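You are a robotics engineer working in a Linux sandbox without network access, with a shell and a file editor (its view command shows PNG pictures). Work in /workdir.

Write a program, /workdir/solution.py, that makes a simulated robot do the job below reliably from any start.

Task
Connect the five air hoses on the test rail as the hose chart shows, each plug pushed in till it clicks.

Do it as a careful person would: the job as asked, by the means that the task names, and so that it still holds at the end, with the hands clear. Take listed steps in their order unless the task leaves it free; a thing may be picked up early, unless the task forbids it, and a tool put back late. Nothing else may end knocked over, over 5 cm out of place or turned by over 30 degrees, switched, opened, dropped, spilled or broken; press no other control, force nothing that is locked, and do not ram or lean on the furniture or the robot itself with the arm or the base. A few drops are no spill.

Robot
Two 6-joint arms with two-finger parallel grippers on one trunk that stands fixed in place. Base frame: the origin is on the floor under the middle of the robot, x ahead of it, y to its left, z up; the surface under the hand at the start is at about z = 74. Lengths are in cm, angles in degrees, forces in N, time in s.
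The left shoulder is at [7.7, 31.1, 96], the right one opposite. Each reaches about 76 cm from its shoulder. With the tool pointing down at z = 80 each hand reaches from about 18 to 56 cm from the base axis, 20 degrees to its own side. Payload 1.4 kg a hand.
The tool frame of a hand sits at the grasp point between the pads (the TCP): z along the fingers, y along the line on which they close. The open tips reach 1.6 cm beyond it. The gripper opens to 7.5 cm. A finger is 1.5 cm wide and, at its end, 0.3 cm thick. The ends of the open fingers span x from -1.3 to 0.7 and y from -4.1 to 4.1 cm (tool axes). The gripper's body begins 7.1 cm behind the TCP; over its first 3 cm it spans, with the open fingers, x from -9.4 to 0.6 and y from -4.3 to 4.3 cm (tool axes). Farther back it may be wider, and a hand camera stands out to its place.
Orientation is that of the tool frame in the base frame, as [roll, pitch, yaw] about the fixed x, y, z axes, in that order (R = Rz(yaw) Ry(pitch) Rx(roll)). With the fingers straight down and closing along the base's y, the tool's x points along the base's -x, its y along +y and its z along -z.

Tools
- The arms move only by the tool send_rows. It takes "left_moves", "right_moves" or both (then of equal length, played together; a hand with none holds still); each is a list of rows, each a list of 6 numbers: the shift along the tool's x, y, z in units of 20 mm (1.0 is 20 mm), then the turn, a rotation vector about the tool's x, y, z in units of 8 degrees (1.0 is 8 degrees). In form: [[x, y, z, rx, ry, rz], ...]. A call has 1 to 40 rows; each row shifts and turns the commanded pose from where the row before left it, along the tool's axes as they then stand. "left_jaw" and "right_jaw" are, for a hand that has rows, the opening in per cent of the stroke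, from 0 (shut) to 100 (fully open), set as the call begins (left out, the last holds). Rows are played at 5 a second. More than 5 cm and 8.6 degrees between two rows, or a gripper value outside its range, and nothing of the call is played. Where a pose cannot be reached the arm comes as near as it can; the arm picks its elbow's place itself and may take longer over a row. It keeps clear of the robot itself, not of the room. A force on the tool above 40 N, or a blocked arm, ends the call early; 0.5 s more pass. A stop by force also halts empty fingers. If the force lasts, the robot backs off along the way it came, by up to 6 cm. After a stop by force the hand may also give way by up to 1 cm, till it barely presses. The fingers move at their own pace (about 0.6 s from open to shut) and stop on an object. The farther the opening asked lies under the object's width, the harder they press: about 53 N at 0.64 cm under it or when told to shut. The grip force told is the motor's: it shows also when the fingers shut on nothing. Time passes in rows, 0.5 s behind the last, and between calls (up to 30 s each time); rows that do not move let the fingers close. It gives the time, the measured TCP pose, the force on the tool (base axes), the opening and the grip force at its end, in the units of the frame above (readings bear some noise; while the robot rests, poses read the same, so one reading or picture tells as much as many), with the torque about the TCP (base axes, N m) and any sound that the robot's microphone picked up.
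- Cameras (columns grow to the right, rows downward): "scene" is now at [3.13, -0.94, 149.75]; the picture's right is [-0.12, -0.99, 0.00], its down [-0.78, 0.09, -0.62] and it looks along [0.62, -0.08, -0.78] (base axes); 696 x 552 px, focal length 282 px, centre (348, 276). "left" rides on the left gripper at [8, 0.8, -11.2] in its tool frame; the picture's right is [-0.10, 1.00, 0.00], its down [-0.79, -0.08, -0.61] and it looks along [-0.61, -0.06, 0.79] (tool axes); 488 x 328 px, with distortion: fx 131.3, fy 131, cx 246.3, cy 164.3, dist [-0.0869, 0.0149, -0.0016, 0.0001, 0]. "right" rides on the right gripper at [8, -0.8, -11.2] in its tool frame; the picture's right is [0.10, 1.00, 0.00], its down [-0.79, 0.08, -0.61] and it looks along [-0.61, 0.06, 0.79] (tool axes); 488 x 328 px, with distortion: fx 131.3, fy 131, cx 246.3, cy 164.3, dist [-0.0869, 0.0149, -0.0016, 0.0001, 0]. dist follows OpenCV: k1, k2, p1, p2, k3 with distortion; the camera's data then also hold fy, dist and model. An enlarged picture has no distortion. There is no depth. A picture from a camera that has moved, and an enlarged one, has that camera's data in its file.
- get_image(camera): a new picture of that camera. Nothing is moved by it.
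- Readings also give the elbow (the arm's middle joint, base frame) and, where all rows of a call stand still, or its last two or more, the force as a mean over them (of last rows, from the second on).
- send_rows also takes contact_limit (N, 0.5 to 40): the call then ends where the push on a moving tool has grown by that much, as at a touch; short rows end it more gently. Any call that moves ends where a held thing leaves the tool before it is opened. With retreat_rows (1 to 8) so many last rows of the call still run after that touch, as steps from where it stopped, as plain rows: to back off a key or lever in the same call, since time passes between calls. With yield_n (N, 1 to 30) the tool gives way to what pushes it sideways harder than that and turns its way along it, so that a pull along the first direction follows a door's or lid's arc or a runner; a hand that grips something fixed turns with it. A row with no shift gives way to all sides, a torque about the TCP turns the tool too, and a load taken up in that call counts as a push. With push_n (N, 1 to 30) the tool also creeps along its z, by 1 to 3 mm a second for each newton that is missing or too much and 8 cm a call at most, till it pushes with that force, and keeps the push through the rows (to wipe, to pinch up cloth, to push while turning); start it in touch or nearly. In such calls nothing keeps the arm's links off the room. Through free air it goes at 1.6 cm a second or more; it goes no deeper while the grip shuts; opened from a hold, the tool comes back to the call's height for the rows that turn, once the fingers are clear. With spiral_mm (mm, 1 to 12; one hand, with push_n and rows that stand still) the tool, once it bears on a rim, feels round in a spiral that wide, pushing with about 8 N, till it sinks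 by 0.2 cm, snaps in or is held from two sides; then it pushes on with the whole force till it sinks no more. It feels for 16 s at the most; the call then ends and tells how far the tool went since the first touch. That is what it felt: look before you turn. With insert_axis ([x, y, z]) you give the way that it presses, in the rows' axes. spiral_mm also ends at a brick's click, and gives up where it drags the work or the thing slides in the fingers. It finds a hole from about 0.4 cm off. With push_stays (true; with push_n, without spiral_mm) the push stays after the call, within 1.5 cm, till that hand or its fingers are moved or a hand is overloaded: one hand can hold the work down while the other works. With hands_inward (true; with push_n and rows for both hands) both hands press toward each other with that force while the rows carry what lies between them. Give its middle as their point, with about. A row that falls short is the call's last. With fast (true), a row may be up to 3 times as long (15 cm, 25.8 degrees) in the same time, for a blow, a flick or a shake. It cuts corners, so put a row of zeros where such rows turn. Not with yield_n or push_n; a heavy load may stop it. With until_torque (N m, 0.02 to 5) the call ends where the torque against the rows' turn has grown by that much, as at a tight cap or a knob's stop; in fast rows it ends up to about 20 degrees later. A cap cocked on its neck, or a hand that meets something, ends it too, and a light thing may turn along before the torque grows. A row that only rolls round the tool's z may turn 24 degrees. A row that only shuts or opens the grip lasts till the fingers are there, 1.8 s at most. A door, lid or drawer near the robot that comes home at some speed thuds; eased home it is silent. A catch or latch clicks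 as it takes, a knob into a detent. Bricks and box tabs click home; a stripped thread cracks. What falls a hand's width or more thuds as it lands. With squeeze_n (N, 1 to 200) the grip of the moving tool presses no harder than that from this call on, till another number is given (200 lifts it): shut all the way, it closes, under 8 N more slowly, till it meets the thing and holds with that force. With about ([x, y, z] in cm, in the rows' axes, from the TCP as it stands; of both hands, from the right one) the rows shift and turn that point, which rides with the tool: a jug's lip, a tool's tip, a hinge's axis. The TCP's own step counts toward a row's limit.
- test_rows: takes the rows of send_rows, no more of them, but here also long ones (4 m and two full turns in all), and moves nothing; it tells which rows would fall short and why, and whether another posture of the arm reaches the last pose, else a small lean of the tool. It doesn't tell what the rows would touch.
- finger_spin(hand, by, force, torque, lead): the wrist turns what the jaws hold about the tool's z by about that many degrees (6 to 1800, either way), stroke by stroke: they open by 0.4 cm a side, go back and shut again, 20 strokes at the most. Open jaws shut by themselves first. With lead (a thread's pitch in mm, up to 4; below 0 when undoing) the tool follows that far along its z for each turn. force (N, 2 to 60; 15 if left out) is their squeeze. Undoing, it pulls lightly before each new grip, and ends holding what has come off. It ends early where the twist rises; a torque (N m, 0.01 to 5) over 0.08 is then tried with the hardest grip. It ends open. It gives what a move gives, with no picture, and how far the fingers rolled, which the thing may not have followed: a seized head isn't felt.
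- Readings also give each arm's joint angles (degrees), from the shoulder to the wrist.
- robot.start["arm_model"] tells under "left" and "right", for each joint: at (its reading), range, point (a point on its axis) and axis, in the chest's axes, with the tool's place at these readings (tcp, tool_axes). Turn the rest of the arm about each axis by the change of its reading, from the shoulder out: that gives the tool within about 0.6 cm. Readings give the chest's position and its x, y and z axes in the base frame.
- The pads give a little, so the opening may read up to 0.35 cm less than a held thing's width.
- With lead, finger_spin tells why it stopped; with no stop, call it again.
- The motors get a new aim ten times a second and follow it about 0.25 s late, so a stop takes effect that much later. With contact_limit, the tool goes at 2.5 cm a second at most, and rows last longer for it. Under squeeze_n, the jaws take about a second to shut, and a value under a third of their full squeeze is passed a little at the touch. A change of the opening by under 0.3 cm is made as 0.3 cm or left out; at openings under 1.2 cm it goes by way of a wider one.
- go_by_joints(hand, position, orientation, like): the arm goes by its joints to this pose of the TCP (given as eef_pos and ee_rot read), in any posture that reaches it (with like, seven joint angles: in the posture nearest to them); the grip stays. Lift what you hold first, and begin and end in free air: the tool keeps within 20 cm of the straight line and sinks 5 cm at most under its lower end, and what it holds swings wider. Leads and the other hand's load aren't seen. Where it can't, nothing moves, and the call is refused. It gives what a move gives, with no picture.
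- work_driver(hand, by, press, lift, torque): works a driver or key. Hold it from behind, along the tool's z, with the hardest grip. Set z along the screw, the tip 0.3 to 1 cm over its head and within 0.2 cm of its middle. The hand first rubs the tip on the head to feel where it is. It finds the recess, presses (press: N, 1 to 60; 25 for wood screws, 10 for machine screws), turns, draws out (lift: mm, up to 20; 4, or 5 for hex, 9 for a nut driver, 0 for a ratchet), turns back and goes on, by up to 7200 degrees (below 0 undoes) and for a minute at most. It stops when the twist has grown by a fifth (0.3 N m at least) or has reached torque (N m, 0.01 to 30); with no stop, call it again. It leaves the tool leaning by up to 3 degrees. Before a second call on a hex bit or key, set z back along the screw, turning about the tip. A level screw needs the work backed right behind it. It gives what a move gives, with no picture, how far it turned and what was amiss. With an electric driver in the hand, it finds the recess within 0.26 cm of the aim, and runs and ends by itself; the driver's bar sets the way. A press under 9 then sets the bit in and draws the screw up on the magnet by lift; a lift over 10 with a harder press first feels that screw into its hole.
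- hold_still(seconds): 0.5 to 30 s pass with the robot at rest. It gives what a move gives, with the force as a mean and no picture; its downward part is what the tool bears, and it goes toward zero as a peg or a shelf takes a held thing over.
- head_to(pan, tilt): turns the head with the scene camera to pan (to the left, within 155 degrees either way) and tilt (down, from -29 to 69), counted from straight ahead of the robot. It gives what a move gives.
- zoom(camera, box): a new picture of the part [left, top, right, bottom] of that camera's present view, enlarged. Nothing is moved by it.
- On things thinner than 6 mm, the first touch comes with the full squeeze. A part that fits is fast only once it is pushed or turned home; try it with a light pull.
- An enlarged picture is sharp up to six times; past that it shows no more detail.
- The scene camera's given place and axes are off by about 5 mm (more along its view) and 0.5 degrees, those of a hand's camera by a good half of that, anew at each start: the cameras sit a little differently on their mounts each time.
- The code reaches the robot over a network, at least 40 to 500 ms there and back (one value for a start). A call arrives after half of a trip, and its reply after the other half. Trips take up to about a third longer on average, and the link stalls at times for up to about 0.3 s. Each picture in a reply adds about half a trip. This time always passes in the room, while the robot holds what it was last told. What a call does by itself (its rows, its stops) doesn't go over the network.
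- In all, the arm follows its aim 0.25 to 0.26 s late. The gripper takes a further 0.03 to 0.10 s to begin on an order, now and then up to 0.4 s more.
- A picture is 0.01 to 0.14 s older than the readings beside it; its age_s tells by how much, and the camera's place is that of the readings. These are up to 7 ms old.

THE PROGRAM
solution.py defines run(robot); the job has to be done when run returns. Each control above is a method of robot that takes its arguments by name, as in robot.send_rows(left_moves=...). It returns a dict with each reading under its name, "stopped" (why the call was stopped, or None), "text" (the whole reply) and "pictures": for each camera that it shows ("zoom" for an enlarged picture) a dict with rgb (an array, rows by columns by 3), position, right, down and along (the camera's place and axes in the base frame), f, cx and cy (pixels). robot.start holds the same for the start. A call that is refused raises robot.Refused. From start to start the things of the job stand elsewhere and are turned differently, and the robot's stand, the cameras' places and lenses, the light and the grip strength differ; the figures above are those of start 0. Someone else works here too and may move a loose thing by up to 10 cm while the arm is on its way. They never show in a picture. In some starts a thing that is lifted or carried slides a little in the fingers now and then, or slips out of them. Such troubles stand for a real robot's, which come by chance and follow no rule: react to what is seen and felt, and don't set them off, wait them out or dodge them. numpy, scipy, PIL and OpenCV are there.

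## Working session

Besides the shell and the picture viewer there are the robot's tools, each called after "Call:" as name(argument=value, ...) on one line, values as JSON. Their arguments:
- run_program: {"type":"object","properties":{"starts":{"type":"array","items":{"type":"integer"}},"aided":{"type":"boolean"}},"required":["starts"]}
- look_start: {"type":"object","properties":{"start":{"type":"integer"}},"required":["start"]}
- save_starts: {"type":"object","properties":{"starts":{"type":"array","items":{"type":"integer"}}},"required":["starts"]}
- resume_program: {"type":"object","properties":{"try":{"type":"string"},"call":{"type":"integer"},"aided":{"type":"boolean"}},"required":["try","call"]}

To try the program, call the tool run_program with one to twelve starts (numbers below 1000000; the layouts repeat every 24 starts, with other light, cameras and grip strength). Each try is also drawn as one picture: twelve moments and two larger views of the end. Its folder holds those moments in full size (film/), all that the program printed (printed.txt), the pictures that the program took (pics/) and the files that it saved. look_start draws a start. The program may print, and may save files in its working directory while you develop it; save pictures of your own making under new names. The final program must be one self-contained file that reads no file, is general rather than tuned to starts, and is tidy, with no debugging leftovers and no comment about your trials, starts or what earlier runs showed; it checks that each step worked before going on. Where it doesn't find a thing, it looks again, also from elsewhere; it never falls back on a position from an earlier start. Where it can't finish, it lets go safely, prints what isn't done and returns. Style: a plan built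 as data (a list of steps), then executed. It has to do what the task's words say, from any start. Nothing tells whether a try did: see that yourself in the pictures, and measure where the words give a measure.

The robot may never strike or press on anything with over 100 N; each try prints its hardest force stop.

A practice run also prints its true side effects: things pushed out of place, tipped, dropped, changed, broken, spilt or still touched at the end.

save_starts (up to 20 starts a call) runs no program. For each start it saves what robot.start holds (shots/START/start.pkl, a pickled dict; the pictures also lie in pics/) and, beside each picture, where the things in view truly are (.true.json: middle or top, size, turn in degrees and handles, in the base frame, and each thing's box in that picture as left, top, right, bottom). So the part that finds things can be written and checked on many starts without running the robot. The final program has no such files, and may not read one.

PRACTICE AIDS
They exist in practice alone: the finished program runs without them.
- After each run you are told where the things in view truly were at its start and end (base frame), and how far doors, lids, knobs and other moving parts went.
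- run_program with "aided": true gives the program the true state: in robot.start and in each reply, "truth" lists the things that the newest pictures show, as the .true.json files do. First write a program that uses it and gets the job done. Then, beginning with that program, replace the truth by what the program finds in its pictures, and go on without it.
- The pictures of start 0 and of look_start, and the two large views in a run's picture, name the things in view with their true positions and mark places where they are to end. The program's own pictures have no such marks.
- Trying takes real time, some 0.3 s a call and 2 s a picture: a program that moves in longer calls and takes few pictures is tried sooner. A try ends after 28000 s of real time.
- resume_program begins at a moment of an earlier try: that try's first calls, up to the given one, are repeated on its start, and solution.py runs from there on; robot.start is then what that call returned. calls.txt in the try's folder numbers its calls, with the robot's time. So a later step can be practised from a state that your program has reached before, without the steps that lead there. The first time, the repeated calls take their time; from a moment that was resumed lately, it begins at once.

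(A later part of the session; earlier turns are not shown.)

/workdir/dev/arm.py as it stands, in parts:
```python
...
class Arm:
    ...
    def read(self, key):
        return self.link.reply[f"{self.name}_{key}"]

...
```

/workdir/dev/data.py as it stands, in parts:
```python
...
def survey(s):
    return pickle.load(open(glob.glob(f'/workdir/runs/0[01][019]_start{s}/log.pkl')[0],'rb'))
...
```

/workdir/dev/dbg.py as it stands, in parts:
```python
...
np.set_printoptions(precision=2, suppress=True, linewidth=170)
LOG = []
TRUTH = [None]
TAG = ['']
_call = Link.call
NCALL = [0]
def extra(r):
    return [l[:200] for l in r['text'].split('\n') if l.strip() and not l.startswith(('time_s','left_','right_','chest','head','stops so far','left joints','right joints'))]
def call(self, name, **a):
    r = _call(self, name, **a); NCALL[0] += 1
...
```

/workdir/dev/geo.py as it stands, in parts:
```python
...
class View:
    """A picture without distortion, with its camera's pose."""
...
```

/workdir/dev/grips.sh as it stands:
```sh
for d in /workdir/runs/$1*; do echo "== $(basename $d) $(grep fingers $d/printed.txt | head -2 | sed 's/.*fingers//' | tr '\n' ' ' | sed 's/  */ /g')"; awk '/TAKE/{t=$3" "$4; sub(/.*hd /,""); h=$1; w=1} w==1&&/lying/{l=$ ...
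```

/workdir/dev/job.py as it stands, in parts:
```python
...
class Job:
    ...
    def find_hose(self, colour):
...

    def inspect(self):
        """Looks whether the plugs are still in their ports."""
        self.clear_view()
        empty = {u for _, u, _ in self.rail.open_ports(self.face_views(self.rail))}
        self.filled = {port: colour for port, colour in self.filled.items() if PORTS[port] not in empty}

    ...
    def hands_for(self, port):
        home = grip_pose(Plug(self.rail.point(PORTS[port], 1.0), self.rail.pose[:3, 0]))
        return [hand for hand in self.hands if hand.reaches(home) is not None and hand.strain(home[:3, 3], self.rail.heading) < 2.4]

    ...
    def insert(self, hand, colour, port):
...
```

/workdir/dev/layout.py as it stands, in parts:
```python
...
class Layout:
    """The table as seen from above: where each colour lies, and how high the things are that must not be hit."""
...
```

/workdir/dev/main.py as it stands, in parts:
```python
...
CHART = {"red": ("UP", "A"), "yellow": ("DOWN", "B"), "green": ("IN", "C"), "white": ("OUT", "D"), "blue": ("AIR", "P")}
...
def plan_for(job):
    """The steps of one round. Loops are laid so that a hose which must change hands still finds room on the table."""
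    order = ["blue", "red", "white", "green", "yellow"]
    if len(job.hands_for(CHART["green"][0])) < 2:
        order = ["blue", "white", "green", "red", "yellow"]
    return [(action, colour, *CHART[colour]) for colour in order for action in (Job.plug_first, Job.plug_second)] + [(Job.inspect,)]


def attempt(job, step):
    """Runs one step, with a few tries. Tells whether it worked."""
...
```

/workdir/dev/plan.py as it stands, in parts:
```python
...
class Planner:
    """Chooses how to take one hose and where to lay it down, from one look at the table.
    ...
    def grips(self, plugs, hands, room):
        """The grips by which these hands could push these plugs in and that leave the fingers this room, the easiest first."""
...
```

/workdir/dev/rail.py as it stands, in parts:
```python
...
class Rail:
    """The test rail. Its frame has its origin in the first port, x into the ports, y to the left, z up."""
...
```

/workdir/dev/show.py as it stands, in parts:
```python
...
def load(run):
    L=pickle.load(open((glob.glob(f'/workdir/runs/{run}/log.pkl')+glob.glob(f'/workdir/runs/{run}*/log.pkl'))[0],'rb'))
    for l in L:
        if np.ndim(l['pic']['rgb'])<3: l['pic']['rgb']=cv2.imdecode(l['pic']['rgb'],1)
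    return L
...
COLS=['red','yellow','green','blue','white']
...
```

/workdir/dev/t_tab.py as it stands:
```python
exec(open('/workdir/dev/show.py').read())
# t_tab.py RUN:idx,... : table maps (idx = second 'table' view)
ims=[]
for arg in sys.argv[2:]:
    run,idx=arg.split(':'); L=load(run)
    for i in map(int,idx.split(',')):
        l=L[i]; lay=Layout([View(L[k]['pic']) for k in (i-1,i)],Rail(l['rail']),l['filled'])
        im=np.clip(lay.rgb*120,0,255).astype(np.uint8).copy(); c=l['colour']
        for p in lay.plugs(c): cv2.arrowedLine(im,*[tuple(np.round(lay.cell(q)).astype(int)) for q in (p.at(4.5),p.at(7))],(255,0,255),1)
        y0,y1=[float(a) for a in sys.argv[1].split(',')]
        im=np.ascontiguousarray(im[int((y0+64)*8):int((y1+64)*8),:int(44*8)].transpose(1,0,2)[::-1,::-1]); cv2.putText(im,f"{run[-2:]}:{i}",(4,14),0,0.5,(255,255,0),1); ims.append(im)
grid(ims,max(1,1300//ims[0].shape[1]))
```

```bash
cd /workdir/dev; python - <<'E'
def sub(f,a,b):
    s=open(f).read(); assert a in s,(f,a); open(f,'w').write(s.replace(a,b))
sub('main.py','''    """The steps of one round. Loops are laid so that a hose which must change hands still finds room on the table."""
    order = ["blue", "red", "white", "green", "yellow"]
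    if len(job.hands_for(CHART["green"][0])) < 2:
        order = ["blue", "white", "green", "red", "yellow"]
''','''    """The steps of one round.

    The red hose changes hands on the table and goes early, while there is room. It waits where its loop would
    take that room from the green hose, or where another hose lies on it.
    """
    order = ["blue", "white", "green", "yellow"]
    order.insert(3 if len(job.hands_for(CHART["green"][0])) < 2 else 2 if job.is_touched("red") else 1, "red")
''')
sub('job.py','''    def inspect(self):''','''    def is_touched(self, colour):
        with suppress(Trouble):
            planner = self.find_hose(colour)
            return planner.layout.read(planner.others, planner.points).min() < 0.9
        return False

    def inspect(self):''')
sub('dbg.py','''LOG = []
''','''LOG = []
import builtins
DBGFILE = []
def print(*a):
    if not DBGFILE: DBGFILE.append(open('dbg.txt', 'w'))
    builtins.print(*a, file=DBGFILE[0], flush=True)
    if str(a[0]).startswith(('plug_', 'Not done', 'All five', 'find_rail', 'calibrate', 'inspect')): builtins.print(*a)
''')
E
sed -i 's/printed.txt/dbg.txt/g' rd.sh grips.sh
cat > t_touch.py <<'E'
exec(open('show.py').read())
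RP=pickle.load(open('/workdir/pics/rails.pkl','rb'))
for s in range(24):
    lay=Layout([View(l['pic']) for l in survey(s) if l['tag']=='table'],Rail(RP[s]),[]); o=[]
    for c in COLS: P=Planner(lay,[],c,0); o.append(f"{c[0]}{lay.read(P.others,P.points).min():.1f}")
    print(s,*o,end=' | ')
E
python t_touch.py; cd ..
bash dev/b.sh
```

```text
0 r7.2 y11.1 g0.3 b15.4 w0.8 | 1 r1.3 y4.2 g4.2 b24.7 w1.2 | 2 r6.7 y19.5 g0.8 b20.2 w7.3 | 3 r0.9 y15.1 g0.7 b15.6 w1.5 | 4 r5.6 y12.1 g0.8 b5.2 w13.0 | 5 r8.6 y0.2 g0.3 b20.6 w9.3 | 6 r17.3 y0.2 g0.7 b11.0 w17.0 | 7 r17.0 y0.1 g0.7 b26.5 w12.8 | 8 r16.4 y0.2 g0.7 b15.8 w16.0 | 9 r15.7 y4.2 g3.4 b28.4 w15.5 | 10 r8.1 y0.2 g0.1 b20.1 w8.8 | 11 r15.8 y0.2 g9.4 b20.9 w15.6 | 12 r11.6 y14.7 g1.0 b12.7 w12.0 | 13 r7.4 y0.3 g0.9 b7.6 w17.6 | 14 r8.4 y13.2 g0.9 b17.6 w9.0 | 15 r5.8 y18.7 g0.9 b11.1 w6.5 | 16 r6.9 y12.0 g1.0 b25.1 w7.6 | 17 r13.7 y0.2 g0.8 b10.1 w13.5 | 18 r5.9 y12.1 g1.0 b5.6 w13.9 | 19 r11.3 y0.2 g0.9 b11.2 w14.5 | 20 r17.9 y0.1 g0.4 b17.3 w18.2 | 21 r5.4 y16.0 g16.1 b5.1 w11.0 | 22 r9.1 y1.8 g0.3 b18.1 w9.4 | 23 r0.4 y0.2 g1.0 b22.5 w1.0 | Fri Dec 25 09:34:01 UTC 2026
```

Call:
run_program(starts=[27,49,26,33,46,39], aided=true)

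```text
start 27: the program ran to its end; ended at 1050 s after 523 calls; force stops 0; side effects: none; picture: runs/034_start27/film.png
truly, at the start (base frame, cm): red air hose middle [43.9, -29.7, 74.5]; red plug middle [37.7, -22.6, 74.8], turned 17.0 degrees; red plug middle [45.0, -20.4, 74.8], turned 17.0 degrees; yellow air hose middle [75.5, 38.0, 74.5]; yellow plug middle [77.2, 28.7, 74.8], turned 166.0 degrees; yellow plug middle [69.8, 30.6, 74.8], turned 166.0 degrees; green air hose middle [52.4, 38.9, 74.5]; green plug middle [52.2, 29.5, 74.8], turned 155.0 degrees; green plug middle [45.3, 32.7, 74.8], turned 156.0 degrees; white air hose middle [55.8, -37.7, 74.5]; white plug middle [49.6, -30.6, 74.8], turned 17.0 degrees; white plug middle [56.9, -28.3, 74.8], turned 18.0 degrees; blue air hose middle [34.0, 0.9, 74.5]; blue plug middle [43.4, 1.2, 74.8], turned -112.0 degrees; blue plug middle [40.6, -5.8, 74.8], turned -112.0 degrees
truly, at the end (base frame, cm): red air hose middle [39.7, 16.4, 77.6]; red plug middle [48.1, 21.3, 78.5], turned -90.0 degrees; red plug middle [48.1, 11.3, 78.5], turned -90.0 degrees; yellow air hose middle [39.7, 12.1, 77.7]; yellow plug middle [48.1, 17.1, 78.5], turned -90.0 degrees; yellow plug middle [48.1, 7.1, 78.5], turned -89.0 degrees; green air hose middle [40.1, -4.3, 77.5]; green plug middle [48.1, 2.9, 78.5], turned -90.0 degrees; green plug middle [48.1, -11.3, 78.5], turned -90.0 degrees; white air hose middle [40.1, -8.5, 77.4]; white plug middle [48.1, -1.4, 78.5], turned -88.0 degrees; white plug middle [48.1, -15.5, 78.5], turned -91.0 degrees; blue air hose middle [40.3, -13.4, 77.4]; blue plug middle [48.1, -5.5, 78.5], turned -89.0 degrees; blue plug middle [48.1, -21.3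, 78.5], turned -91.0 degrees
All five hoses are connected.

start 49: the program ran to its end; ended at 1088 s after 529 calls; force stops 0; side effects: none; picture: runs/034_start49/film.png
truly, at the start (base frame, cm): red air hose middle [68.0, -25.5, 74.5]; red plug middle [66.7, -16.1, 74.8], turned 32.0 degrees; yellow air hose middle [63.6, 34.6, 74.5]; yellow plug middle [67.9, 26.2, 74.8], turned -176.0 degrees; yellow plug middle [60.3, 25.8, 74.8], turned -176.0 degrees; green air hose middle [47.7, 37.9, 74.5]; green plug middle [55.1, 32.0, 74.8], turned -152.0 degrees; green plug middle [48.3, 28.4, 74.8], turned -152.0 degrees; white air hose middle [70.9, -36.8, 74.5]; white plug middle [69.3, -27.5, 74.9], turned -14.0 degrees; white plug middle [76.7, -29.3, 74.8], turned -14.0 degrees; blue air hose middle [32.8, -1.1, 74.5]; blue plug middle [40.7, 3.9, 74.8], turned -82.0 degrees; blue plug middle [41.8, -3.6, 74.8], turned -82.0 degrees
truly, at the end (base frame, cm): red air hose middle [39.7, 16.3, 77.6]; red plug middle [48.1, 21.3, 78.5], turned -90.0 degrees; red plug middle [48.1, 11.3, 78.5], turned -90.0 degrees; yellow air hose middle [39.7, 12.2, 77.8]; yellow plug middle [48.1, 17.1, 78.5], turned -90.0 degrees; yellow plug middle [48.1, 7.1, 78.5], turned -89.0 degrees; green air hose middle [40.0, -4.3, 77.8]; green plug middle [48.1, 2.9, 78.5], turned -90.0 degrees; green plug middle [48.1, -11.3, 78.5], turned -91.0 degrees; white air hose middle [40.0, -8.5, 77.6]; white plug middle [48.1, -1.3, 78.5], turned -89.0 degrees; white plug middle [48.1, -15.5, 78.5], turned -91.0 degrees; blue air hose middle [40.3, -13.4, 77.4]; blue plug middle [48.1, -5.6, 78.5], turned -89.0 degrees; blue plug middle [48.1, -21.2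, 78.5], turned -92.0 degrees
plug_first white OUT D: the fingers did not close on it
All five hoses are connected.

start 26: the program ran to its end; ended at 1048 s after 525 calls; force stops 0; side effects: none; picture: runs/034_start26/film.png
truly, at the start (base frame, cm): red air hose middle [50.0, -29.7, 74.5]; red plug middle [45.2, -21.6, 74.8], turned 7.0 degrees; red plug middle [52.7, -20.7, 74.8], turned 7.0 degrees; yellow air hose middle [66.5, 48.8, 74.5]; green air hose middle [33.3, 40.2, 74.5]; green plug middle [41.1, 34.9, 74.8], turned -148.0 degrees; green plug middle [34.7, 30.8, 74.8], turned -148.0 degrees; white air hose middle [64.7, -22.8, 74.5]; white plug middle [70.2, -15.2, 74.8], turned -12.0 degrees; blue air hose middle [31.6, 5.4, 74.5]; blue plug middle [39.1, 11.2, 74.8], turned -77.0 degrees; blue plug middle [40.8, 3.8, 74.8], turned -77.0 degrees
truly, at the end (base frame, cm): red air hose middle [39.7, 26.4, 77.6]; red plug middle [48.1, 31.3, 78.5], turned -90.0 degrees; red plug middle [48.1, 21.3, 78.5], turned -90.0 degrees; yellow air hose middle [39.7, 22.2, 77.8]; yellow plug middle [48.1, 27.1, 78.5], turned -90.0 degrees; yellow plug middle [48.1, 17.1, 78.5], turned -90.0 degrees; green air hose middle [40.0, 5.7, 77.9]; green plug middle [48.1, 12.9, 78.5], turned -88.0 degrees; green plug middle [48.1, -1.3, 78.5], turned -91.0 degrees; white air hose middle [40.0, 1.5, 77.7]; white plug middle [48.1, 8.7, 78.5], turned -89.0 degrees; white plug middle [48.1, -5.5, 78.5], turned -91.0 degrees; blue air hose middle [40.3, -3.4, 77.6]; blue plug middle [48.1, 4.5, 78.5], turned -89.0 degrees; blue plug middle [48.1, -11.3, 78.5], turned -91.0 degrees
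All five hoses are connected.

start 33: the program ran to its end; ended at 1566 s after 689 calls; force stops 1, the hardest at 40 N; side effects: none; picture: runs/034_start33/film.png
truly, at the start (base frame, cm): red air hose middle [45.3, -46.7, 74.5]; red plug middle [42.6, -37.7, 74.8], turned -8.0 degrees; red plug middle [50.2, -38.7, 74.8], turned -7.0 degrees; yellow air hose middle [68.2, 34.2, 74.5]; yellow plug middle [61.8, 27.3, 74.8], turned 161.0 degrees; green air hose middle [55.2, 33.4, 74.5]; green plug middle [52.8, 24.3, 74.8], turned 142.0 degrees; green plug middle [46.9, 29.0, 74.8], turned 142.0 degrees; white air hose middle [70.6, -40.1, 74.5]; white plug middle [71.4, -30.7, 74.8], turned -28.0 degrees; white plug middle [78.1, -34.3, 74.8], turned -28.0 degrees; blue air hose middle [32.9, -6.8, 74.5]; blue plug middle [40.2, -0.8, 74.8], turned -75.0 degrees; blue plug middle [42.2, -8.2, 74.8], turned -75.0 degrees
truly, at the end (base frame, cm): red air hose middle [39.7, 11.4, 77.4]; red plug middle [48.2, 16.3, 78.5], turned -90.0 degrees; red plug middle [48.1, 6.3, 78.5], turned -90.0 degrees; yellow air hose middle [39.7, 7.3, 77.7]; yellow plug middle [48.2, 12.1, 78.5], turned -90.0 degrees; yellow plug middle [48.1, 2.1, 78.5], turned -90.0 degrees; green air hose middle [40.0, -9.3, 77.8]; green plug middle [48.1, -2.1, 78.5], turned -90.0 degrees; green plug middle [48.1, -16.3, 78.5], turned -91.0 degrees; white air hose middle [40.2, -13.5, 77.5]; white plug middle [48.1, -6.3, 78.5], turned -90.0 degrees; white plug middle [48.1, -20.5, 78.5], turned -91.0 degrees; blue air hose middle [40.3, -18.4, 77.4]; blue plug middle [48.1, -10.6, 78.5], turned -89.0 degrees; blue plug middle [48.1, -26.3, 78.5], turned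 -91.0 degrees
plug_second white OUT D: the plug sits badly in the fingers
plug_second green IN C: the plug is not where it was
plug_second green IN C: the plug is not where it was
plug_second green IN C: the plug is not where it was
plug_second green IN C: the hose is not where it was
plug_second green IN C: the plug is not where it was
All five hoses are connected.

start 46: the program ran to its end; ended at 1319 s after 606 calls; force stops 0; side effects: none; picture: runs/034_start46/film.png
truly, at the start (base frame, cm): red air hose middle [42.1, -24.5, 74.5]; red plug middle [39.7, -15.4, 74.8], turned -10.0 degrees; red plug middle [47.2, -16.6, 74.8], turned -9.0 degrees; yellow air hose middle [64.8, 45.9, 74.5]; yellow plug middle [68.2, 37.1, 74.8], turned 177.0 degrees; yellow plug middle [60.7, 37.4, 74.8], turned 178.0 degrees; green air hose middle [59.9, 33.7, 74.8]; green plug middle [64.8, 25.1, 74.8], turned 159.0 degrees; white air hose middle [63.6, -27.9, 74.5]; white plug middle [55.9, -22.6, 74.8], turned 32.0 degrees; blue air hose middle [31.1, 8.6, 74.5]; blue plug middle [40.4, 9.9, 74.8], turned -107.0 degrees; blue plug middle [38.3, 2.6, 74.8], turned -106.0 degrees
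truly, at the end (base frame, cm): red air hose middle [39.7, 21.3, 77.5]; red plug middle [48.1, 26.3, 78.5], turned -90.0 degrees; red plug middle [48.1, 16.3, 78.5], turned -90.0 degrees; yellow air hose middle [39.7, 17.2, 77.7]; yellow plug middle [48.1, 22.1, 78.5], turned -90.0 degrees; yellow plug middle [48.2, 12.1, 78.5], turned -90.0 degrees; green air hose middle [41.0, -1.4, 78.5]; green plug middle [48.1, 7.9, 78.5], turned -90.0 degrees; green plug middle [48.1, -6.3, 78.5], turned -91.0 degrees; white air hose middle [40.1, -3.7, 77.6]; white plug middle [48.1, 3.6, 78.5], turned -88.0 degrees; white plug middle [48.1, -10.5, 78.5], turned -90.0 degrees; blue air hose middle [40.3, -8.5, 77.5]; blue plug middle [48.1, -0.6, 78.5], turned -88.0 degrees; blue plug middle [48.1, -16.3, 78.5], turned -91.0 degrees
plug_second green IN C: the plug is not where it was
plug_first yellow DOWN B: the pin does not find the port
All five hoses are connected.

start 39: the program ran to its end; ended at 1986 s after 946 calls; force stops 0; side effects: none; picture: runs/034_start39/film.png
truly, at the start (base frame, cm): red air hose middle [42.8, -32.3, 74.5]; red plug middle [37.8, -24.4, 74.8], turned 9.0 degrees; red plug middle [45.3, -23.2, 74.8], turned 9.0 degrees; yellow air hose middle [72.2, 22.4, 74.5]; yellow plug middle [72.7, 13.0, 74.8], turned 159.0 degrees; yellow plug middle [65.6, 15.7, 74.8], turned 159.0 degrees; green air hose middle [42.9, 28.7, 74.5]; green plug middle [45.5, 19.7, 74.8], turned 173.0 degrees; green plug middle [38.0, 20.7, 74.8], turned 173.0 degrees; white air hose middle [53.1, -48.5, 74.5]; white plug middle [51.8, -39.2, 74.8], turned -15.0 degrees; white plug middle [59.1, -41.2, 74.8], turned -15.0 degrees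; blue air hose middle [37.7, -9.4, 74.5]; blue plug middle [45.6, -4.3, 74.8], turned -82.0 degrees; blue plug middle [46.7, -11.9, 74.8], turned -82.0 degrees
truly, at the end (base frame, cm): red air hose middle [39.7, 11.4, 77.6]; red plug middle [48.2, 16.3, 78.5], turned -90.0 degrees; red plug middle [48.1, 6.3, 78.5], turned -90.0 degrees; yellow air hose middle [39.7, 7.2, 77.7]; yellow plug middle [48.1, 12.1, 78.5], turned -90.0 degrees; yellow plug middle [48.1, 2.1, 78.5], turned -90.0 degrees; green air hose middle [40.1, -9.3, 77.4]; green plug middle [48.1, -2.2, 78.5], turned -89.0 degrees; green plug middle [48.1, -16.3, 78.5], turned -91.0 degrees; white air hose middle [40.1, -13.4, 77.0]; white plug middle [48.1, -6.4, 78.5], turned -89.0 degrees; white plug middle [48.1, -20.4, 78.5], turned -92.0 degrees; blue air hose middle [37.8, -14.4, 76.2]; blue plug middle [48.1, -10.6, 78.5], turned -88.0 degrees; blue plug middle [42.3, -24.3, 74.8], turned -133.0 degrees
plug_first blue AIR P: the pin does not find the port
plug_first blue AIR P: the pin does not find the port
plug_first blue AIR P: the pin does not find the port
plug_second blue AIR P: the plug sits badly in the fingers
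plug_second blue AIR P: the pin does not find the port
plug_second blue AIR P: the pin does not find the port
Not done: blue in AIR
```

```bash
cd /workdir; ls; ls dev; wc -l dev/{geo,rail,plug,layout,arm,hand,plan,job,main}.py
```

```text
dev
mont.py
pics
runs
shots
solution.py
start0
an1.py
an2.py
an3.py
an4.py
an5.py
arm.py
b.sh
base.py
data.py
dbg.py
exp1.py
exp10.py
exp11.py
exp12.py
exp2.py
exp20.py
exp21.py
exp22.py
exp3.py
exp4.py
exp5.py
exp6.py
exp7.py
exp8.py
exp9.py
geo.py
grips.sh
hand.py
hand_v1.py
job.py
job_v1.py
layout.py
main.py
mk.sh
plan.py
plan_v1.py
plug.py
plug_old.py
plug_v2.py
plug_v3.py
plug_v4.py
rail.py
rd.sh
show.py
t_029.py
t_aim.py
t_ch.py
t_col.py
t_crop.py
t_fing.py
t_free.py
t_held.py
t_ins.py
t_lay.py
t_lying.py
t_m.py
t_maps.py
t_none.py
t_p2.py
t_pitch.py
t_plan.py
t_plug.py
t_rail.py
t_reach.py
t_shape.py
t_tab.py
t_touch.py
t_v.py
t_why.py
  133 dev/geo.py
  201 dev/rail.py
  195 dev/plug.py
  168 dev/layout.py
  161 dev/arm.py
  215 dev/hand.py
  171 dev/plan.py
  293 dev/job.py
   41 dev/main.py
 1578 total
```

```bash
cd /workdir; cat dev/main.py; cat dev/job.py
```

```text
TRIES, ROUNDS = 4, 3
CHART = {"red": ("UP", "A"), "yellow": ("DOWN", "B"), "green": ("IN", "C"), "white": ("OUT", "D"), "blue": ("AIR", "P")}
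PREPARATION = [(Job.find_rail,), (Job.calibrate, "left"), (Job.calibrate, "right")]


def plan_for(job):
    """The steps of one round.

    The red hose changes hands on the table and goes early, while there is room. It waits where its loop would
    take that room from the green hose, or where another hose lies on it.
    """
    order = ["blue", "white", "green", "yellow"]
    order.insert(3 if len(job.hands_for(CHART["green"][0])) < 2 else 2 if job.is_touched("red") else 1, "red")
    return [(action, colour, *CHART[colour]) for colour in order for action in (Job.plug_first, Job.plug_second)] + [(Job.inspect,)]


def attempt(job, step):
    """Runs one step, with a few tries. Tells whether it worked."""
    action, *arguments = step
    for job.failures in range(TRIES):
        try:
            action(job, *arguments)
            return True
        except Trouble as trouble:
            print(f"{' '.join([action.__name__, *arguments])}: {trouble}")
            job.recover()
    return False


def run(robot):
    job = Job(robot)
    if all(attempt(job, step) for step in PREPARATION):
        for _ in range(ROUNDS):
            for step in plan_for(job):
                attempt(job, step)
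            if len(job.filled) == len(PORTS):
                break
    missing = [f"{colour} in {port}" for colour, ports in CHART.items() for port in ports if port not in job.filled]
    print("Not done: " + ", ".join(missing) if missing else "All five hoses are connected.")


SAFE_HEIGHT = 20.0
TABLE_Z = 74.0
HEAD_POSES = [(0, 55), (-18, 50), (18, 50)]
AIMS = [(0.0, 0.0), (0.0, -0.2), (0.0, 0.2), (0.22, 0.0), (-0.22, 0.0)]
PUSHES = (19.0, 24.0, 29.0)


class Job:
    """The steps of the job. Each one looks first, checks what it did and raises Trouble where that failed."""

    def __init__(self, robot):
        self.link = Link(robot)
        self.hands = [Hand(self.link, name) for name in ("left", "right")]
        self.table_z = TABLE_Z
        self.rail = self.scene = self.head = None
        self.filled, self.failures = {}, 0

    # Looking

    def clear_view(self, head=HEAD_POSES[0]):
        for hand in self.hands:
            self.park(hand)
        if head != self.head:
            self.link.call("head_to", pan=head[0], tilt=head[1])
            self.head, self.scene = head, self.link.picture("scene")

    def scene_view(self, points):
        """An enlarged view of the head's camera that shows these places."""
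        pixels = self.scene.project(points).reshape(-1, 2)
        middle, half = (pixels.max(0) + pixels.min(0)) / 2, np.maximum(np.ptp(pixels, axis=0) / 2, self.scene.size / 12.0)
        return self.link.zoom("scene", np.r_[np.maximum(middle - half, 0), np.minimum(middle + half, self.scene.size)])

    def face_views(self, rail):
        return [self.scene_view(rail.point(u)) for u in (6.0, 21.3, 36.6)]

    def find_rail(self):
        for head in HEAD_POSES:
            self.clear_view(head)
            rail = Rail.find(self.scene_view([[44, 36, TABLE_Z + 4], [44, -36, TABLE_Z + 4], [64, 0, TABLE_Z + 4]]), TABLE_Z)
            rail = rail and rail.refined(self.face_views(rail))
            if rail:
                self.rail, self.table_z = rail, rail.table_z
                return
        raise Trouble("the rail is not to be seen")

    def calibrate(self, name):
        """Lets a hand look at its own fingers and at the rail's print, to learn where it truly is."""
        hand = next(hand for hand in self.hands if hand.name == name)
        for shift in (0.0, 7.0, -7.0, 14.0):
            hand.move(shifted(parked(hand), [0.0, shift * hand.side, 0.0]), pace=4.0, jaw=100, rest=2)
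            if hand.see_fingers():
                break
        for offset in (12.0, 16.0, 8.0):
            u = PORT_U[-1] / 2 - offset * hand.side
            pose = frame(tool_axes(self.rail.heading, GRIP_TILT - 10), self.rail.point(u, 7.0, 7.0))
            hand.travel(hand.joints_for(shifted(pose, 9.0 * UP), NEUTRAL)[0], pace=4.5)
            hand.move(pose, pace=3.0)
            if hand.see_rail(self.rail, self.rail.point(u), 2.0):
                hand.calibrated = True
                return self.park(hand)
        raise Trouble(f"the {name} hand does not make out the rail")

    def find_hose(self, colour):
        for head in HEAD_POSES:
            self.clear_view(head)
            halves = [[[x, y * side, self.table_z] for x, y in ((21, -3), (21, 52), (85, -3))] for side in (1, -1)]
            layout = Layout([self.scene_view(half) for half in halves], self.rail, self.filled)
            planner = Planner(layout, self.hands, colour, 0.6 * self.failures)
            if planner.plugs or planner.spots:
                return planner
        raise Trouble(f"the {colour} hose is not to be seen")

    def is_touched(self, colour):
        with suppress(Trouble):
            planner = self.find_hose(colour)
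            return planner.layout.read(planner.others, planner.points).min() < 0.9
        return False

    def inspect(self):
        """Looks whether the plugs are still in their ports."""
        self.clear_view()
        empty = {u for _, u, _ in self.rail.open_ports(self.face_views(self.rail))}
        self.filled = {port: colour for port, colour in self.filled.items() if PORTS[port] not in empty}

    # Moving hoses

    def park(self, hand):
        way_out, hand.way_out = hand.way_out, []
        if way_out:
            hand.play_joints(way_out[max(hand.nearest(way_out), 1):], pace=3.0)
        pose = hand.true_pose()
        if np.linalg.norm(difference(parked(hand), pose)[:3]) > 4.0:
            rise = self.table_z + SAFE_HEIGHT - pose[2, 3]
            if rise > 2.0:
                hand.move(shifted(pose, rise * UP), pace=4.0)
            hand.travel(hand.joints_for(parked(hand), NEUTRAL)[0], pace=4.5)

    def approach(self, grasp, stage):
        """Brings the open hand down to this stage of the grasp's ascent."""
        hand = grasp.hand
        hand.travel(grasp.ascent[-1], pace=4.5, jaw=100.0 * grasp.opening / STROKE)
        hand.way_out = grasp.ascent
        hand.play_joints(grasp.ascent[stage:][::-1], pace=3.0)

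    def grip(self, grasp, colour, aside=np.zeros(3)):
        """Takes a plug for pushing it in, and measures how it sits in the fingers.

        The hand comes and goes this far aside, so that it does not catch the loop of another hose above the plug.
        """
        hand = grasp.hand
        self.approach(grasp, 2)
        hand.move(*(shifted(grasp.pose, aside + rise * UP) for rise in RISES[2:0:-1]))
        plug = hand.see_plug(colour, grasp.plug, 2.4, [1.5, 1.5, 1.0, 10.0, 7.0])
        hand.hover(shifted(grip_pose(plug.eased()), aside), 2.1)
        hand.move(shifted(grip_pose(plug.eased()), 2.1 * UP), pace=1.0)
        plug = hand.see_plug(colour, plug, 0.8, [0.7, 0.7, 0.5, 4.0, 4.0])
        pose = grip_pose(plug.eased())
        hand.set_down(pose, 0.35, 0.33)
        hand.close_on(PLUG_WIDTH)
        hand.held, hand.rolls = plug.carried(inverse(hand.true_pose())), np.zeros(20)
        hand.carry(hand.path_through(shifted(pose, UP), shifted(pose, aside + UP), shifted(pose, aside + 5.0 * UP)), pace=1.5)
        hand.see_held(colour, 0.9, 4.0)
        hand.way_out = []

    def transfer(self, planner, pair):
        """Pinches a hose and lays it down elsewhere."""
        if pair is None:
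            raise Trouble("there is no way to take the hose")
        grasp, placing = pair
        hand = grasp.hand
        self.approach(grasp, 2)
        pose = shifted(grasp.pose, hand.see_hose(planner.colour, planner.points, grasp.pose[:3, 3]))
        hand.hover(pose, 3.0)
        hand.set_down(pose, 0.5 if grasp.plug else 1.1, 1.0)
        hand.close_on(PLUG_WIDTH if grasp.plug else HOSE_WIDTH)
        hand.carry(hand.path_through(shifted(pose, 3.0 * UP)) + grasp.ascent[2:], pace=2.0)
        hand.sag = np.zeros(6)
        hand.carry(hand.route(hand.joints, placing.ascent[-1]), pace=2.5, rest=2)
        hand.way_out = placing.ascent
        hand.carry(placing.ascent[-2:0:-1], pace=1.5)
        with suppress(Stopped):
            hand.move(shifted(placing.pose, 1.2 * UP), pace=1.0)
        slipped = hand.read("opening") < HOSE_WIDTH[0]
        hand.let_go(placing.opening)
        hand.move(shifted(placing.pose, 6.0 * UP), pace=2.0)
        hand.way_out = placing.ascent[3:]
        if slipped:
            raise Trouble("the hose slipped out")

    def hands_for(self, port):
        home = grip_pose(Plug(self.rail.point(PORTS[port], 1.0), self.rail.pose[:3, 0]))
        return [hand for hand in self.hands if hand.reaches(home) is not None and hand.strain(home[:3, 3], self.rail.heading) < 2.4]

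    # Plugging in

    def loops_round(self, port):
        """How many connected hoses have one end to each side of a port."""
        left, right = ({colour for other, colour in self.filled.items() if side * (PORTS[other] - PORTS[port]) > 0} for side in (-1, 1))
        return len(left & right)

    def last_crossing(self, first, second):
        """How far from the first port the last other hose is plugged in, on the way to the second."""
        low, high = sorted((PORTS[first], PORTS[second]))
        return max((abs(PORTS[port] - PORTS[first]) for port in self.filled if low < PORTS[port] < high), default=0.0)

    def plug_first(self, colour, *ports):
        """Plugs in one end of a loose hose, so that its other end comes to lie in the open, clear of the other hoses' loops."""
        if any(port in self.filled for port in ports):
            return
        port, second = sorted(ports, key=self.loops_round, reverse=True)
        hands, u = self.hands_for(port), PORTS[port]
        side = np.sign(PORTS[second] - u)
        over = u + side * max(self.last_crossing(port, second) - 0.5, 6.0)
        for moves in range(4):
            planner = self.find_hose(colour)
            wanted = [plug for plug in planner.plugs if planner.side_of(plug) == side]
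            grips = planner.grips(list(filter(planner.lies_free, wanted)), hands, 0.3)
            if grips and (moves or self.failures < 2):
                break
            self.transfer(planner, planner.transfer(wanted, hands) or planner.transfer(wanted, self.hands))
        else:
            raise Trouble("the plug does not come to lie within reach")
        hand = grips[0].hand
        self.grip(grips[0], colour)
        hand.carry(grips[0].ascent[2:], pace=2.0)
        above = hand.joints_for(self.at_port(hand, over, 3.0, RISES[-1] - PORT_HEIGHT), NEUTRAL)[0]
        hand.carry(hand.route(hand.joints, above), pace=2.5, rest=2)
        hand.carry(hand.path_through(*(self.at_port(hand, over, 3.0, v) for v in (18.0, 14.0, 10.0, 6.0)),
                                     self.at_port(hand, u, 2.5, 3.0)), pace=1.5)
        self.insert(hand, colour, port)

    def plug_second(self, colour, *ports):
        """Plugs in the free end of a hose whose other end is in its port."""
        if sum(port in self.filled for port in ports) != 1:
            return
        port, first = sorted(ports, key=lambda port: port in self.filled)
        hands, u = self.hands_for(port), PORTS[port]
        side = np.sign(u - PORTS[first])
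        onward = -side * self.rail.pose[:3, 1]
        for moves in range(3):
            planner = self.find_hose(colour)
            grips = planner.grips(planner.plugs, hands, -1.0)
            if grips and (moves or self.failures < 2):
                break
            goals = [Plug(self.rail.point(u, out, BODY_RADIUS - PORT_HEIGHT), level(self.rail.heading - side * swing))
                     for out, swing in product((11.0, 13.0), (30.0, 0.0, 55.0))]
            self.transfer(planner, planner.freeing(goals, hands) or planner.tugging(5.0 * onward))
        else:
            raise Trouble("the free plug does not come to lie within reach")
        hand, gone = grips[0].hand, (grips[0].pose[:3, 3] - self.rail.point(PORTS[first])) @ onward
        self.grip(grips[0], colour, np.clip(self.last_crossing(first, port) + 4.5 - gone, 0.0, 4.0) * onward)
        hand.carry(hand.path_through(shifted(hand.true_pose(), 3.0 * UP), self.at_port(hand, u, 3.0, 4.0)), pace=2.0)
        self.insert(hand, colour, port)

    def at_port(self, hand, u, out, v=0.0):
        """The tool's pose at which the held plug points into the rail, with its tip at this place."""
        return hand.pose_with_tip(frame(self.rail.pose[:3, :3], self.rail.point(u, out, v)))

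    def tip_place(self, hand, colour, u, reach=0.3, swing=2.0):
        """Where the held plug's tip is seen: beside the port, out in front of it and above it."""
        hand.see_held(colour, reach, swing)
        if not (hand.see_rail(self.rail, self.rail.point(u, 0.0, 0.5), 3.0) or hand.see_rail(self.rail, self.rail.point(u), 2.0)):
            raise Trouble("the hand does not make out the rail")
        return self.rail.coordinates(apply(hand.true_pose(), hand.held.tip)) - [u, 0.0, 0.0]

    def push(self, hand, u, depth, v, force, angle):
        with suppress(Stopped):
            hand.rock_in(self.at_port(hand, u, -depth, v), self.rail.pose[:3, 0], force, angle)

    def enter(self, hand, colour, u, beside, above):
        """Steers the pin to this spot of the port's mouth. Tells whether a light push lets it sink in."""
        hand.settle(self.at_port(hand, u, 1.6, 1.5), 0.9)
        self.tip_place(hand, colour, u, 1.2, 5.0)
        if not hand.holds_well():
            raise Trouble("the plug sits badly in the fingers")
        for _ in range(4):
            hand.settle(self.at_port(hand, u + beside, 0.65, above), 0.7)
            place = self.tip_place(hand, colour, u)
            if np.hypot(place[0] - beside, place[2] - above) < 0.14:
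                break
        hand.settle(self.at_port(hand, u + beside, -0.2, above), 0.0)
        self.push(hand, u + beside, 0.3, above, 5.0, 2.0)
        return self.tip_place(hand, colour, u)[1] < -0.25

    def press_home(self, hand, colour, u):
        """Pushes ever harder until the plug clicks, or else draws it out again. Tells whether it clicked."""
        clicks = self.link.clicks
        for force in PUSHES:
            self.push(hand, u, 0.8, 0.0, force, 6.0)
            if self.link.clicks > clicks:
                return True
            if self.tip_place(hand, colour, u, 0.6, 5.0)[1] > -0.2:
                return False
        self.push(hand, u, 0.8, 0.0, -14.0, 4.0)
        return False

    def insert(self, hand, colour, port):
        u, jams = PORTS[port], 0
        hand.trail += hand.path_through(self.at_port(hand, u, 2.2))
        for aim in AIMS:
            entered = self.enter(hand, colour, u, *aim)
            if entered and self.press_home(hand, colour, u):
                self.filled[port] = colour
                return self.withdraw(hand)
            hand.move(self.at_port(hand, u, 2.2))
            jams += entered
            if jams == 2:
                raise Trouble("the plug does not click")
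        raise Trouble("the pin does not find the port")

    def withdraw(self, hand):
        hand.trail = []
        hand.play_joints([hand.joints], pace=1.5)
        hand.let_go(2.7)
        hand.move(shifted(hand.true_pose(), 4.0 * UP - 1.5 * self.rail.pose[:3, 0]), pace=1.5)

    def recover(self):
        """Lays back what a hand still holds, and takes the hands out of the way."""
        for hand in self.hands:
            with suppress(Trouble):
                if hand.trail and hand.read("opening") > HOSE_WIDTH[0]:
                    hand.carry_back()
            with suppress(Trouble):
                hand.let_go(FINGER_OPENING)
            try:
                self.park(hand)
            except Trouble:
                with suppress(Trouble):
                    hand.play([shifted(hand.aim, 8.0 * UP)])
                with suppress(Trouble):
                    hand.jump(parked(hand))
```

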